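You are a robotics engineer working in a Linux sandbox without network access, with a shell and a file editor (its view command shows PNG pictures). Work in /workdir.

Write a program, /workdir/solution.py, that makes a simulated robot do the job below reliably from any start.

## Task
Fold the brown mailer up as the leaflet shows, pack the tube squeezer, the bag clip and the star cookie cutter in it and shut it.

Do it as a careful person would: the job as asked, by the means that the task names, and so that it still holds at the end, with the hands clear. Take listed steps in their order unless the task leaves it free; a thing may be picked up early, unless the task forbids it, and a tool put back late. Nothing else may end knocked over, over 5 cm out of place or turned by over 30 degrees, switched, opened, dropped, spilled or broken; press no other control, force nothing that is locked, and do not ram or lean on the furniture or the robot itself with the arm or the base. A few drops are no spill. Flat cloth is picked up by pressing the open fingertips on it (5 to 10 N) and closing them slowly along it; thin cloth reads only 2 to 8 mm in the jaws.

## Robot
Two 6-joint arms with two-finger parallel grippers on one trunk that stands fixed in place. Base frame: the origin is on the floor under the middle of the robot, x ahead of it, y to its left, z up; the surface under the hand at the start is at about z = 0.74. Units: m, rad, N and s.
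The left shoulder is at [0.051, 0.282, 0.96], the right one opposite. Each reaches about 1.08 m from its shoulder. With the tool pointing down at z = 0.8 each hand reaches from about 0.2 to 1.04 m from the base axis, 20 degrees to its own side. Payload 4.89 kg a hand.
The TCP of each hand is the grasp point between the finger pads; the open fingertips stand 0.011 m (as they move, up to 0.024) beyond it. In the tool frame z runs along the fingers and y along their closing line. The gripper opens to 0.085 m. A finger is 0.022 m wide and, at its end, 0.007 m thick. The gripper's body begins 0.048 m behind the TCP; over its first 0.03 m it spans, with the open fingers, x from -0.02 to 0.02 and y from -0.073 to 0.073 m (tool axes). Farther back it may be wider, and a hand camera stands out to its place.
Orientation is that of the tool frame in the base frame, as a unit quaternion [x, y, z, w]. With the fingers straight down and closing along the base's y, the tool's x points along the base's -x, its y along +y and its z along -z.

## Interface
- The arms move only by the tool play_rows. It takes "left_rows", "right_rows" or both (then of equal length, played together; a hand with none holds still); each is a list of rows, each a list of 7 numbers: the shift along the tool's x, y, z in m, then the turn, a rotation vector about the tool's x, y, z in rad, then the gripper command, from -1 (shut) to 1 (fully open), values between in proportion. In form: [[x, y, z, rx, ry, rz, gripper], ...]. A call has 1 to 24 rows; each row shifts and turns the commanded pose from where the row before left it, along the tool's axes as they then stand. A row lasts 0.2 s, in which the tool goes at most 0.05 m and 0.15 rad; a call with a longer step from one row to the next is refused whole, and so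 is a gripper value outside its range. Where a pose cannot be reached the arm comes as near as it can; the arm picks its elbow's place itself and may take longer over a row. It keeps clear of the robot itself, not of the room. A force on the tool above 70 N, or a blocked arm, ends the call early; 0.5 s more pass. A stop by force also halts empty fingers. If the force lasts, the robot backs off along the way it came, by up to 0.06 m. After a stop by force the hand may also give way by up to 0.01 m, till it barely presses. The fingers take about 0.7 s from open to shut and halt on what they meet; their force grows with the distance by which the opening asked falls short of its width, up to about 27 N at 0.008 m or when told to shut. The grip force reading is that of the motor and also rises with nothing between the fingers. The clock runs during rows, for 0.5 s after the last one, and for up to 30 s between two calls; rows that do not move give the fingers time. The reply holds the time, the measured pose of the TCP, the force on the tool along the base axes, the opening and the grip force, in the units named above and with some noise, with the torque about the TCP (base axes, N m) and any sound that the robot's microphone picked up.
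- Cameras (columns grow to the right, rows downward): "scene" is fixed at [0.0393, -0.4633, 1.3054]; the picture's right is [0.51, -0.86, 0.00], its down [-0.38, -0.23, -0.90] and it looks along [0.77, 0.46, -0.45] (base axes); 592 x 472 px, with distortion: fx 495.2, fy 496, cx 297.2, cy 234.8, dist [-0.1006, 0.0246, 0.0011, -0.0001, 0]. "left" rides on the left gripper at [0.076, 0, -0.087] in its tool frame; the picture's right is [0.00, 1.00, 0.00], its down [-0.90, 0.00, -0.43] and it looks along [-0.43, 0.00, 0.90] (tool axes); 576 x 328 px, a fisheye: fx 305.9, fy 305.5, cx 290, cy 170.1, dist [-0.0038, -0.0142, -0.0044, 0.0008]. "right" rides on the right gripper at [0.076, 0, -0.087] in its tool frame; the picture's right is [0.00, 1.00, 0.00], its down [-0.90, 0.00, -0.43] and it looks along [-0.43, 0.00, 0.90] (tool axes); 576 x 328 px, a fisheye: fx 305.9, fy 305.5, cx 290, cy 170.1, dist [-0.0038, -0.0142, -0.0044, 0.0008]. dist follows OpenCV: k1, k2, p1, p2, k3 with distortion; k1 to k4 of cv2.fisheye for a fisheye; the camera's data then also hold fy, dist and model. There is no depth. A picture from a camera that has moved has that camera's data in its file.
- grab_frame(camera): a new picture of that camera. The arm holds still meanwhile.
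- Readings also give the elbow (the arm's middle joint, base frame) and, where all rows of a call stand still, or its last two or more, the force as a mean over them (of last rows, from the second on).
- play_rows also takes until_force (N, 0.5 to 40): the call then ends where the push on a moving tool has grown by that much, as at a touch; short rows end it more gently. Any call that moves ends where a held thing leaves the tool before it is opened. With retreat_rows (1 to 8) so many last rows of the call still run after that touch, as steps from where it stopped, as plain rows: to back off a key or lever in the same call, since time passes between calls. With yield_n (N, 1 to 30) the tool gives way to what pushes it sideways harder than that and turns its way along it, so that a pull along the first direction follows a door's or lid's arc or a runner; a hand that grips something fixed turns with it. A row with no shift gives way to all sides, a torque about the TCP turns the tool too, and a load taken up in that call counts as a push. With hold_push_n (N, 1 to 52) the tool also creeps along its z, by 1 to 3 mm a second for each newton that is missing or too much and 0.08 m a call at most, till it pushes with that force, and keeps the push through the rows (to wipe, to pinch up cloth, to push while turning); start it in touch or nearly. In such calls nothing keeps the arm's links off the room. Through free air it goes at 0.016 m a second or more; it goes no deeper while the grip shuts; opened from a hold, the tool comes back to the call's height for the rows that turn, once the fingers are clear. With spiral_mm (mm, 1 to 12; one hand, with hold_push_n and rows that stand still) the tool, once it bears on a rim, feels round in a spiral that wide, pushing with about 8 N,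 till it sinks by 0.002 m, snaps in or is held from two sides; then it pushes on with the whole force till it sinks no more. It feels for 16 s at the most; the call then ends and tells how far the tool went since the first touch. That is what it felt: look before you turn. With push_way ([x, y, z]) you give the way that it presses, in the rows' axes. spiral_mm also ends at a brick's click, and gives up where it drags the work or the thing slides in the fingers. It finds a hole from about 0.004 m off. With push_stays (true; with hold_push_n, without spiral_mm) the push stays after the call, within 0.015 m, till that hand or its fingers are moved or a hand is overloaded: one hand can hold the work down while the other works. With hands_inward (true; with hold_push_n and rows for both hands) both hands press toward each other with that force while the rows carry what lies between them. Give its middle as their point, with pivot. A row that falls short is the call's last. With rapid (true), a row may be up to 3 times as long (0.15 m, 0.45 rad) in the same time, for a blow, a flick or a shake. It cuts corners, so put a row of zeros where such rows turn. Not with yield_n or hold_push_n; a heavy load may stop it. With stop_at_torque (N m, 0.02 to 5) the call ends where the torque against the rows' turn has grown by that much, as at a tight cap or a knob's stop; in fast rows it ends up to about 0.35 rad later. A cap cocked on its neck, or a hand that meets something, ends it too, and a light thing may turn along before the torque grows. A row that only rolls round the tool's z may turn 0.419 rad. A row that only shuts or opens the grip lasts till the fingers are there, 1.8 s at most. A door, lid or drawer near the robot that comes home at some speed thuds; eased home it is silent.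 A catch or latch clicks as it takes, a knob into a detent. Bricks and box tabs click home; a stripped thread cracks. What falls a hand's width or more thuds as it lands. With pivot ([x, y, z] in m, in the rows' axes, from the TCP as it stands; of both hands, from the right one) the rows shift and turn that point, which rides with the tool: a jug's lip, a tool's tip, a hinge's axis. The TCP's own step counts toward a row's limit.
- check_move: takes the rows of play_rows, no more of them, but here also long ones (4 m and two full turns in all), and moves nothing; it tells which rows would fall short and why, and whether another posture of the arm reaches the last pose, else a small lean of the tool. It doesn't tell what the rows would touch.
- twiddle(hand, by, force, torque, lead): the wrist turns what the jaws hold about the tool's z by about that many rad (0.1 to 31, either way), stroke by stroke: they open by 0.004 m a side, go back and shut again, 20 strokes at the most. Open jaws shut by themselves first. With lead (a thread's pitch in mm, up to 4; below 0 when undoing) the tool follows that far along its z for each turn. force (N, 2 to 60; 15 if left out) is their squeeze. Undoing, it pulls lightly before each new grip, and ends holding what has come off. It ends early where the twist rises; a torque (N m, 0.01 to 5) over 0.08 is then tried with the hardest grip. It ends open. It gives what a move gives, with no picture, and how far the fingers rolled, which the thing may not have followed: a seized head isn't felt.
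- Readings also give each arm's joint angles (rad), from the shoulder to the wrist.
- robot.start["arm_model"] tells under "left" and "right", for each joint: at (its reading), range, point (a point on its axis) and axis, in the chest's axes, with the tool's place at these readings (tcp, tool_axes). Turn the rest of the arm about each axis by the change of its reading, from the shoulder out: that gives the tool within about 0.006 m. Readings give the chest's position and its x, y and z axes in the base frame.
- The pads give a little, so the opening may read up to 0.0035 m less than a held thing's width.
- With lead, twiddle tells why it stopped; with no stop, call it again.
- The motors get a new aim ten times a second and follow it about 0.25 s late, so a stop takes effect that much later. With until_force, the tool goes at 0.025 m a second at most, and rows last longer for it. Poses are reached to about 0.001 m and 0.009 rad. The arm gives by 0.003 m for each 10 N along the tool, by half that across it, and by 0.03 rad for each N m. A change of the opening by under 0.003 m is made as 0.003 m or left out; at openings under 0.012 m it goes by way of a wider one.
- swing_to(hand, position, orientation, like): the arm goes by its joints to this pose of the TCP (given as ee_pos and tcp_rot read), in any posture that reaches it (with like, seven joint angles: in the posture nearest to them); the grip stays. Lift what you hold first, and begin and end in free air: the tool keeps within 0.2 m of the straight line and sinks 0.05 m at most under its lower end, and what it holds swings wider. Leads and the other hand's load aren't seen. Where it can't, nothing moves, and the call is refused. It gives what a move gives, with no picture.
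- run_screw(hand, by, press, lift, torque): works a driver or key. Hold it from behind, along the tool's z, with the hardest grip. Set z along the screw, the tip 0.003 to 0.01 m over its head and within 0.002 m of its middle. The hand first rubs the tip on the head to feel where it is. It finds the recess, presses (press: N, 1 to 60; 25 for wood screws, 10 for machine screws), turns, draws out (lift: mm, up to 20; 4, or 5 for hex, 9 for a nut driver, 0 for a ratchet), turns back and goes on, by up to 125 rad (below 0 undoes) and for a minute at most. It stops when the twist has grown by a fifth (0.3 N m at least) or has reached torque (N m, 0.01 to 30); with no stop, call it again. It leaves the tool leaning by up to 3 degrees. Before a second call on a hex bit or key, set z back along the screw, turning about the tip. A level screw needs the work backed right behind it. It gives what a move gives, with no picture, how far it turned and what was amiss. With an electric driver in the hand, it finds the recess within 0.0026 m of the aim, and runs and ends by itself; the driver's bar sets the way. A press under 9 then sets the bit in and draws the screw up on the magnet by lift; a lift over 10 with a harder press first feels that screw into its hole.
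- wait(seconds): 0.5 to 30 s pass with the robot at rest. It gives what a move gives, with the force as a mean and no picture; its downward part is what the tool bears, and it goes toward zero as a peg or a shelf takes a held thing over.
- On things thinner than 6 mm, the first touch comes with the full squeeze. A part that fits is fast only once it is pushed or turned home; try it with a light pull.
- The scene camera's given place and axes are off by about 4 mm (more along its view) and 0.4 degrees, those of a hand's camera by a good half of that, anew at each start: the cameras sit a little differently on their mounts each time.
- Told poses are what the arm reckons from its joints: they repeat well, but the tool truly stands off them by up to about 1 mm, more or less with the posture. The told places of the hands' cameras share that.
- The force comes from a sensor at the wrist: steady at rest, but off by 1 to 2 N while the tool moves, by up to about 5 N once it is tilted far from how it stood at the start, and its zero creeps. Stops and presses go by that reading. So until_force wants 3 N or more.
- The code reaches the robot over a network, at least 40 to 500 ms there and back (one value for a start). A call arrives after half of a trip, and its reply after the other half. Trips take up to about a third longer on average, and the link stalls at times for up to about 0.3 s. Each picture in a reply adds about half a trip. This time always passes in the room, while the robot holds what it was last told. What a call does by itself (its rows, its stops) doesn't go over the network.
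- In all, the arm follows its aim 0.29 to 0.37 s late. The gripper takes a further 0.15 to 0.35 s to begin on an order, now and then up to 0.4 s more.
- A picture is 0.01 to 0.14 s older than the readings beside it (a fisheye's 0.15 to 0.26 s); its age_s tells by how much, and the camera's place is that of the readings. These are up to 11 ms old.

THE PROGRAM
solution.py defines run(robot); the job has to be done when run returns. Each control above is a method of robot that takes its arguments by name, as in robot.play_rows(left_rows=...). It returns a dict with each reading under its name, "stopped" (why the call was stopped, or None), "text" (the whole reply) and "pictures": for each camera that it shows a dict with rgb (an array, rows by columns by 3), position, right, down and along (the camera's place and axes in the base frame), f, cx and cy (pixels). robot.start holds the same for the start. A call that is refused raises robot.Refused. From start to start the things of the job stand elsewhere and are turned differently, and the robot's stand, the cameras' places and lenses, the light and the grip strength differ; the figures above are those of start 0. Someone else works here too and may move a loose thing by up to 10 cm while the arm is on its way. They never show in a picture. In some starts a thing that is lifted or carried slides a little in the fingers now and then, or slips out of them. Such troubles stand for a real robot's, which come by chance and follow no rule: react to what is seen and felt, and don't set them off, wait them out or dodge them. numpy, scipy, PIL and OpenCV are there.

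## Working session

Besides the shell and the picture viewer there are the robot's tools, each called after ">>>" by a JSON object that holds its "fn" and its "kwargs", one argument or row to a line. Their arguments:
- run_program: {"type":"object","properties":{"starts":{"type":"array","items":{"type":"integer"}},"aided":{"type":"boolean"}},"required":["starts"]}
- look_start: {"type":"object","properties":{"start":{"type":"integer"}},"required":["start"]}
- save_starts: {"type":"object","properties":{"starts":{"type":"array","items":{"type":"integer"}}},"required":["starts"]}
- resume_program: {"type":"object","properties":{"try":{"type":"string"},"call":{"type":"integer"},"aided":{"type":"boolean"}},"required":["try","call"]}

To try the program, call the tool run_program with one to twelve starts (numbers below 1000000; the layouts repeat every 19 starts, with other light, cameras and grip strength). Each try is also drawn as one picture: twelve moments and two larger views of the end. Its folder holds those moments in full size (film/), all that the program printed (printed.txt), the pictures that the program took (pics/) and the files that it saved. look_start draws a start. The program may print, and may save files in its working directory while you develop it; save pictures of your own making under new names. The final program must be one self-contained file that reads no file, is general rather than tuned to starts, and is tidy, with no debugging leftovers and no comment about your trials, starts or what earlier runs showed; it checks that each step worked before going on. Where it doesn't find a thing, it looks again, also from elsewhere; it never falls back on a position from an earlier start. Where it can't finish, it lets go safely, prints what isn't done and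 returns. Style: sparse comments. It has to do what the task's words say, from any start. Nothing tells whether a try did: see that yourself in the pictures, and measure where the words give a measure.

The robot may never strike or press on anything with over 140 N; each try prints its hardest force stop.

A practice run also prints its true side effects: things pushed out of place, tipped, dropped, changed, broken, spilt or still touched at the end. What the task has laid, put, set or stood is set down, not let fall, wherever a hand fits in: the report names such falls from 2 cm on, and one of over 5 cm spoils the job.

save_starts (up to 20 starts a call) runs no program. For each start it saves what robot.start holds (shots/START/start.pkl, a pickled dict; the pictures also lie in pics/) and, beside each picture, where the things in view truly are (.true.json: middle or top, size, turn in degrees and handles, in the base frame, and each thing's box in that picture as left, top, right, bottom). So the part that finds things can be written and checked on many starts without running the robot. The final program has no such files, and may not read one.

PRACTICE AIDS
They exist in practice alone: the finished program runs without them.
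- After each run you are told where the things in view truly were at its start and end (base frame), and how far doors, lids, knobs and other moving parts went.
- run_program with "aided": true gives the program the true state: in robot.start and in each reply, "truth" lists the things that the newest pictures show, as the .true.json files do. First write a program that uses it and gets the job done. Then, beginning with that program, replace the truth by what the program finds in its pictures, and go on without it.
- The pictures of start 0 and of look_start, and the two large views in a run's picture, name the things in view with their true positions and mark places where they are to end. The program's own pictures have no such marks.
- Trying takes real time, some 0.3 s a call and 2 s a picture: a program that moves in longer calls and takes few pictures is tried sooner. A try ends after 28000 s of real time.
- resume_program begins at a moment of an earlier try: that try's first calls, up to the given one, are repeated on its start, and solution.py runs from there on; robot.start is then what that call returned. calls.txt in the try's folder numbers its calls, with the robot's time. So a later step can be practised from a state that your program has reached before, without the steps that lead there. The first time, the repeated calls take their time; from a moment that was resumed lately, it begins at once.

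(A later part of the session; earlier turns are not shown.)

```bash
cd /workdir && cat src/40_fold.py
```

```text
class Crease:
    """A level fold line through `point`, whose panel lies flat along `out` and bows by `bow` when it is lifted."""

    def __init__(self, point, out, length, bow=0):
        self.point, self.out, self.length, self.bow = vec(*point), vec(*out), length, bow

    def along(self, deg):
        return cos(deg) * self.out + sin(deg) * EZ

    def edge(self, deg):
        return self.point + self.length * self.along(deg)

    def pusher(self, corner, tilt, width):
        """The pose that puts the lower edge of the fingers' inward side at `corner`."""
        outward = self.along(-tilt)
        return corner + 11 * outward, aim(-self.along(90 - tilt), outward), width

    def behind(self, edge, deg, tilt, depth, width):
        """Fingers behind a panel that ends at `edge` and points along `deg`, reaching `depth` past that end."""
        corner = edge - CARD / 2 * self.along(deg + 90) - depth * self.along(max(deg, 90 - tilt))
        return self.pusher(corner, tilt, width)


LID = Crease((0, 51.5, 64.3), EY, 99.7)


def outward(hand):
    """The mailer's side that a hand works on."""
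    return -SIDE[hand] * EX


def press(arms, hand, point, axes, push):
    """Presses on a point with shut fingers."""
    arms.move({hand: [(point + 90 * EZ, axes, 0), (point + 6 * EZ, axes, 0)]}, free=True)
    arms.shift(hand, (0.25 * push[2] - 5) * EZ, step=4)
    return bear(arms, hand, push)


def bear(arms, hand, push):
    """Moves a hand that is in touch till it pushes with the force `push`; tells whether it does."""
    for _ in range(5):
        missing = push + arms.force(hand)
        if np.abs(missing).max() < 4.5:
            break
        arms.shift(hand, np.clip(0.35 * missing, -5, 5), step=3)
    return abs(missing[2]) < 10


def prise(arms, hand, crease, width, arm, ajar):
    """Bends a flat panel's last `arm` mm up by friction on its edge, far enough for them to stay ajar."""
    def at(r, z):
        return crease.pusher(crease.point * (1, 1, 0) + r * crease.out + z * EZ, 0, width)

    def lifted(deg):
        edge = crease.point + (crease.length - arm) * crease.out + (arm + r - crease.length) * crease.along(deg)
        return crease.behind(edge, deg, 0, -z, width)

    r, z = crease.length + 8, 0.5
    arms.move({hand: [at(r, 70), at(r, 5)]}, free=True)
    zero = arms.force(hand)
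    while z > -3.5 and (arms.force(hand) - zero)[2] < 1.8:
        z -= 0.7
        arms.move({hand: at(r, z)})
    r, felt = crease.length + 2, 0
    while felt < 9:
        r -= np.clip((10.5 - felt) / 3.5, 0.6, 1.5)
        if r < crease.length - 10:
            arms.move({hand: at(crease.length + 8, 5)}, step=10)
            return
        arms.move({hand: at(r, z)}, step=2)
        felt = (arms.force(hand) - zero) @ crease.out
    found = (arms.tip(hand) - crease.point) @ crease.out - 11 - crease.length
    r -= found
    crease.point += found * crease.out
    arms.move({hand: [lifted(deg) for deg in ajar * np.linspace(0, 1, 21)[1:] ** 1.5]})
    arms.wait(2)
    arms.move({hand: [lifted(0.8 * ajar), at(r + 10, 0.6 * arm * sin(ajar)), at(r + 10, 5)]}, step=10)


def scoop(arms, hand, crease, width, tilts, depth, top):
    """Gets under a panel that is ajar and lifts it to `top`. Returns the fingers' pose for each of its angles."""
    def pose(deg):
        edge = crease.point + (crease.length - crease.bow) * crease.along(deg)
        tilt = np.interp(deg, *tilts) * np.clip((crease.length * sin(min(deg, 90)) - 15) / 14, 0, 1)
        return crease.behind(edge, deg, tilt, np.interp(deg + tilt, [55, 85], [10, depth]), width)

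    begin = np.degrees(15 / crease.length)
    arms.move({hand: pose(begin)}, step=4)
    angles = [*(begin + (30 - begin) * np.linspace(0, 1, 15)[1:] ** 2), *range(33, 52, 3), *range(55, top + 1, 5)]
    arms.move({hand: [pose(deg) for deg in angles]})
    return pose


def raise_front(arms):
    front = Crease((0, -51.5, 1.5), -EY, 62.5, 0.7)
    prise(arms, "right", front, OPEN, 62.5, 36)
    pose = scoop(arms, "right", front, OPEN, ([90, 150], [30, 12]), 12, 150)
    arms.wait(7)
    arms.move({"right": [pose(deg) for deg in np.linspace(150, 64, 9)]}, rest=0)
    arms.shift("right", vec(0, -30, 40), rest=0)


def lift_lid(arms):
    """Lifts the lid and the back wall off the table, so that a wing can be gripped."""
    back = Crease((0, 51.5, 1.5), EY, 219.5, 3)
    prise(arms, "left", back, 76, 156.7, 30)
    pose = scoop(arms, "left", back, 76, ([0], [36]), 22, 80)
    arms.wait(4)
    arms.move({"left": [pose(deg) for deg in np.linspace(80, 40, 8)]}, rest=0)
    arms.shift("left", 60 * EY, free=True)


def raise_back(arms, back, lid):
    """Steers the lid by its wing, which overbends the back wall and bends the lid back out of the way."""
    def wing(back, lid, width, away=0, above=0):
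        way = LID.along(back + lid)
        axes = aim(-cos(15) * way + sin(15) * EX, -EX)
        return vec(-106, 51.5, 1.5 + above) + 62.8 * LID.along(back) + 50 * way - away * axes[:, 2], axes, width

    first = max(back, 38), back + lid - max(back, 38)
    arms.move({"left": [wing(*first, OPEN, 110, 90), wing(*first, OPEN, 110), wing(*first, OPEN)]}, step=25, free=True)
    arms.move({"left": wing(*first, 0)}, rest=4)
    last = first
    if arms.opening("left") > 1.2:
        knots = [first] + [k for k in ((60, -12), (100, -45), (130, -68), (150, -80)) if k[0] > first[0] + 10]
        arms.move({"left": [wing(*k, 0) for a, b in zip(knots, knots[1:]) for k in np.linspace(a, b, 6)[1:]]}, step=12)
        arms.wait(7)
        last = 88, -46
        arms.move({"left": [wing(*k, 0) for k in np.linspace(knots[-1], last, 7)]}, step=15)
    arms.move({"left": [wing(*last, 50), wing(*last, 50, 90)]}, free=True)


def carry(arms, to):
    """Slides the tray to a place by its front wall."""
    now, axes = arms.frame, down(-EX)
    arms.move({"right": [(vec(0, -56, 130), axes, 40), (vec(0, -56, 34), axes, 40)]}, step=30, rest=0, free=True)
    arms.move({"right": (vec(0, -53, 32), axes, 0)}, rest=4)
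    if arms.opening("right") > 1.2:
        ends = (*now.origin[:2], now.yaw), (*to.origin[:2], now.yaw + wrap(to.yaw - now.yaw))
        places = [Frame(*place) for place in np.linspace(*ends, 10)]
        path = [(now.into(place.out((0, -51.5, 32))), now.axes.T @ place.axes @ axes, 0) for place in places]
        arms.move({"right": path}, step=20)
        arms.frame = to
    arms.move({"right": (vec(0, -54, 34), axes, 36)}, rest=3)


def turn_ear(arms, hand, end):
    """Overbends the ear of the front (`end` = -1) or back (1) wall, so that it springs back to square."""
    out = outward(hand)

    def pose(deg, clear=0, radius=36, z=22):
        along, normal = cos(deg) * out - sin(deg) * end * EY, sin(deg) * out + cos(deg) * end * EY
        gap = CARD / 2 + np.abs(normal) @ (11, 7.5, 0) + clear
        axes = turn(EX, np.interp(deg, [0, 40], [0, 18]) * (end > 0)) @ down(out, np.interp(deg, [40, 90], [30, 12]))
        return 90 * out + vec(0, 51.5 * end, z) + radius * along + gap * normal, axes, 0

    arms.move({hand: [pose(0, 27, 85, 120), pose(0, 27, 85)]}, rest=0)
    arms.move({hand: pose(0, 27)}, step=25, free=True)
    arms.move({hand: [pose(deg) for deg in range(0, 161, 10)]}, step=12)
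    arms.wait(5)
    arms.move({hand: [pose(deg) for deg in range(150, 69, -20)] + [pose(70, 60)]}, step=20, free=True)


def stroke_ear(arms, hand, end):
    """Draws a wall upright by the top of its ear."""
    out = outward(hand)

    def pose(y, z):
        return 91 * out + vec(0, y * end, z), down(out, 5), 0

    arms.move({hand: [pose(25, 95), pose(44, 70)]}, free=True)
    arms.move({hand: [pose(44, 60.5), pose(24, 58)]}, step=5)
    arms.shift(hand, 35 * EZ, free=True)


def raise_side(arms, hand):
    """Lifts a side panel against the ears and bends its inner wall over them."""
    out = outward(hand)
    side = Crease(93.4 * out + 1.5 * EZ, out, 129.6, 4.5)

    def over(deg):
        edge = side.point + 63 * EZ + 66.7 * side.along(deg)
        return side.behind(edge, deg, np.interp(deg, [90, 170], [32, 10]), 20, 60)

    prise(arms, hand, side, 60, 64, 50)
    pose = scoop(arms, hand, side, 60, ([0], [32]), 20, 90)
    arms.move({hand: [over(deg) for deg in range(100, 181, 10)]})
    arms.wait(4)
    arms.move({hand: [over(deg) for deg in (160, 140, 120)] + [pose(deg) for deg in (85, 70)]}, step=25, rest=0)
    arms.shift(hand, 50 * out + 20 * EZ, free=True)


def roll_side(arms, hand, wall, fold):
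    """Squeezes the side's two walls together between the fingers and presses the tab home with the palm."""
    out = outward(hand)
    side = Crease(93.4 * out + 1.5 * EZ, out, 63)

    def pose(wall, fold, clear=0):
        lean = np.interp(fold, [90, 180], [40, 0])
        across, normal = side.along(-lean), side.along(wall + fold - 90)
        tip = side.edge(wall) + 6.7 * side.along(wall + min(fold - 20, 90))
        tip += np.interp(fold, [100, 180], [30, 46]) * side.along(wall + fold)
        tip += (CARD / 2 + 7.5 * max(across @ normal, 0) + clear) * normal
        width = (94.9 - tip @ out) / cos(lean) if wall >= 90 else 52
        axes = turn(np.cross(EZ, out), lean) @ down(-EY, 36)
        return tip + width / 2 * across + 6.5 * side.along(90 - lean) + 20 * EY, axes, width

    upright = max(90, fold + 5)
    arms.move({hand: [pose(wall, fold, 70), pose(wall, fold, 10)]}, step=25, free=True)
    knots = [*np.linspace((wall, fold), (90, upright), 6)[1:], *np.linspace((90, upright), (90, 180), 10)[1:]]
    arms.heard = ""
    if arms.move({hand: [pose(*k) for k in knots]}, step=10, until_force=26):
        arms.shift(hand, 90 * EZ, step=15, free=True)
        return False
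    point, axes, _ = pose(90, 180)
    for width, seating in (8, 0), (14, 40):  # the second press is free of the fingers' drag
        arms.move({hand: (point, axes, width)}, step=5, rest=3)
        arms.shift(hand, -12 * EZ, step=3)
        while arms.force(hand)[2] < (seating if "click" in arms.heard else 56) and arms.pose(hand)[0][2] > -20:
            arms.shift(hand, -3 * EZ, step=2)
    arms.move({hand: (vec(*point[:2], 20), axes, 30)}, step=5, rest=3)
    arms.shift(hand, 90 * EZ, free=True)
    return "click" in arms.heard


def fold_wing(arms, hand, lid, top):
    """Overbends a wing of the lid that rises at `lid` to `top`, so that it springs back to a little past square."""
    out, up, inward = outward(hand), LID.along(lid), LID.along(lid + 90)

    def along(deg):
        return cos(deg) * out + sin(deg) * inward

    def pose(deg, clear=0, give=10):
        tilt = np.interp(deg, [0, 60, 160], [58, 35, 12])
        edge = LID.point + 82.2 * out + 31 * up + 44 * along(deg) + give * cos(deg) * inward
        depth = np.interp(deg + tilt, [60, 110], [18, 11])
        corner = edge + CARD / 2 * along(deg - 90) - depth * along(max(deg, 90 - tilt))
        return corner + (11 + clear) * along(-tilt), aim(-cos(25) * along(90 - tilt) - sin(25) * up, along(-tilt)), 0

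    point, axes, _ = pose(0, 12, 0)
    arms.move({hand: [(point + way, axes, 0) for way in (50 * out + 70 * EZ, 40 * out, 0)]}, step=25, free=True)
    arms.move({hand: [pose(deg) for deg in np.linspace(0, top, 17)]}, step=10)
    arms.wait(5)
    arms.move({hand: [pose(deg) for deg in range(140, 79, -20)] + [pose(80, 50)]}, step=20, free=True)


def fold_flap(arms, lid, flap):
    """Grips the tuck flap and bends it over, so that it stays at some 65 degrees."""
    def pose(deg, width, radius=27):
        return LID.edge(lid) + radius * LID.along(deg) - 20 * EX, aim(-LID.along(deg), -EX), width

    first = max(82, lid + flap)
    point = pose(lid + flap, 0)[0] + np.interp(first - lid - flap, [0, 36], [0, 12]) * LID.along(first - 90)
    axes = pose(first, 0)[1]
    arms.move({"left": [(point + way, axes, 64) for way in (vec(-130, 0, 30), -80 * EX, 0)]}, step=25, free=True)
    arms.move({"left": pose(first, 0)}, rest=4, step=5)
    last = first
    if arms.opening("left") > 1.2:
        arms.move({"left": [pose(deg, 0) for deg in np.linspace(first, 160, 9)]}, step=10)
        arms.wait(4)
        last = 115
        arms.move({"left": [pose(deg, 0) for deg in np.linspace(160, last, 9)]}, step=15)
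    arms.move({"left": [pose(last, 40), pose(last, 40, 75)]}, free=True)


def lower_lid(arms, lid, flap):
    """Swings the lid down astride its corner: the near finger tucks the flap in, the far one bears on the lid."""
    axes = down(-EX)

    def pose(lid, flap, clear=0, above=0):
        near = LID.edge(lid) + 33 * LID.along(lid + flap) + (CARD / 2 + clear) * LID.along(lid + flap - 90)
        near += np.interp(lid + flap, [160, 180], [7, 0]) * EY
        width = 60
        if lid > 110:
            far = LID.point[1] + (near[2] - LID.point[2] + 1.5 / cos(lid)) * cos(lid) / sin(lid)
            width = np.clip(far - near[1], 20, 60)
        return near + vec(15, width / 2, above), axes, width

    course = (70, 76), (90, 84), (110, 96), (125, 108), (140, 111), (149, 110)
    knots = [(lid, flap + 3)] + [k for k in course if k[0] > lid + 10]
    arms.move({"left": [pose(*knots[0], 14, 34), pose(*knots[0], 14)]}, step=25, free=True)
    arms.move({"left": [pose(*k) for a, b in zip(knots, knots[1:]) for k in np.linspace(a, b, 5)[1:]]}, step=8)
    for near, far, z in (-44, 17, 75), (-50, 17, 72), (-57, 16, 70), (-57, 16, 62):
        arms.move({"left": (vec(15, (near + far) / 2, z), axes, far - near)}, step=3)
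    arms.wait(2)
    arms.shift("left", 60 * EZ, step=15, free=True)
```

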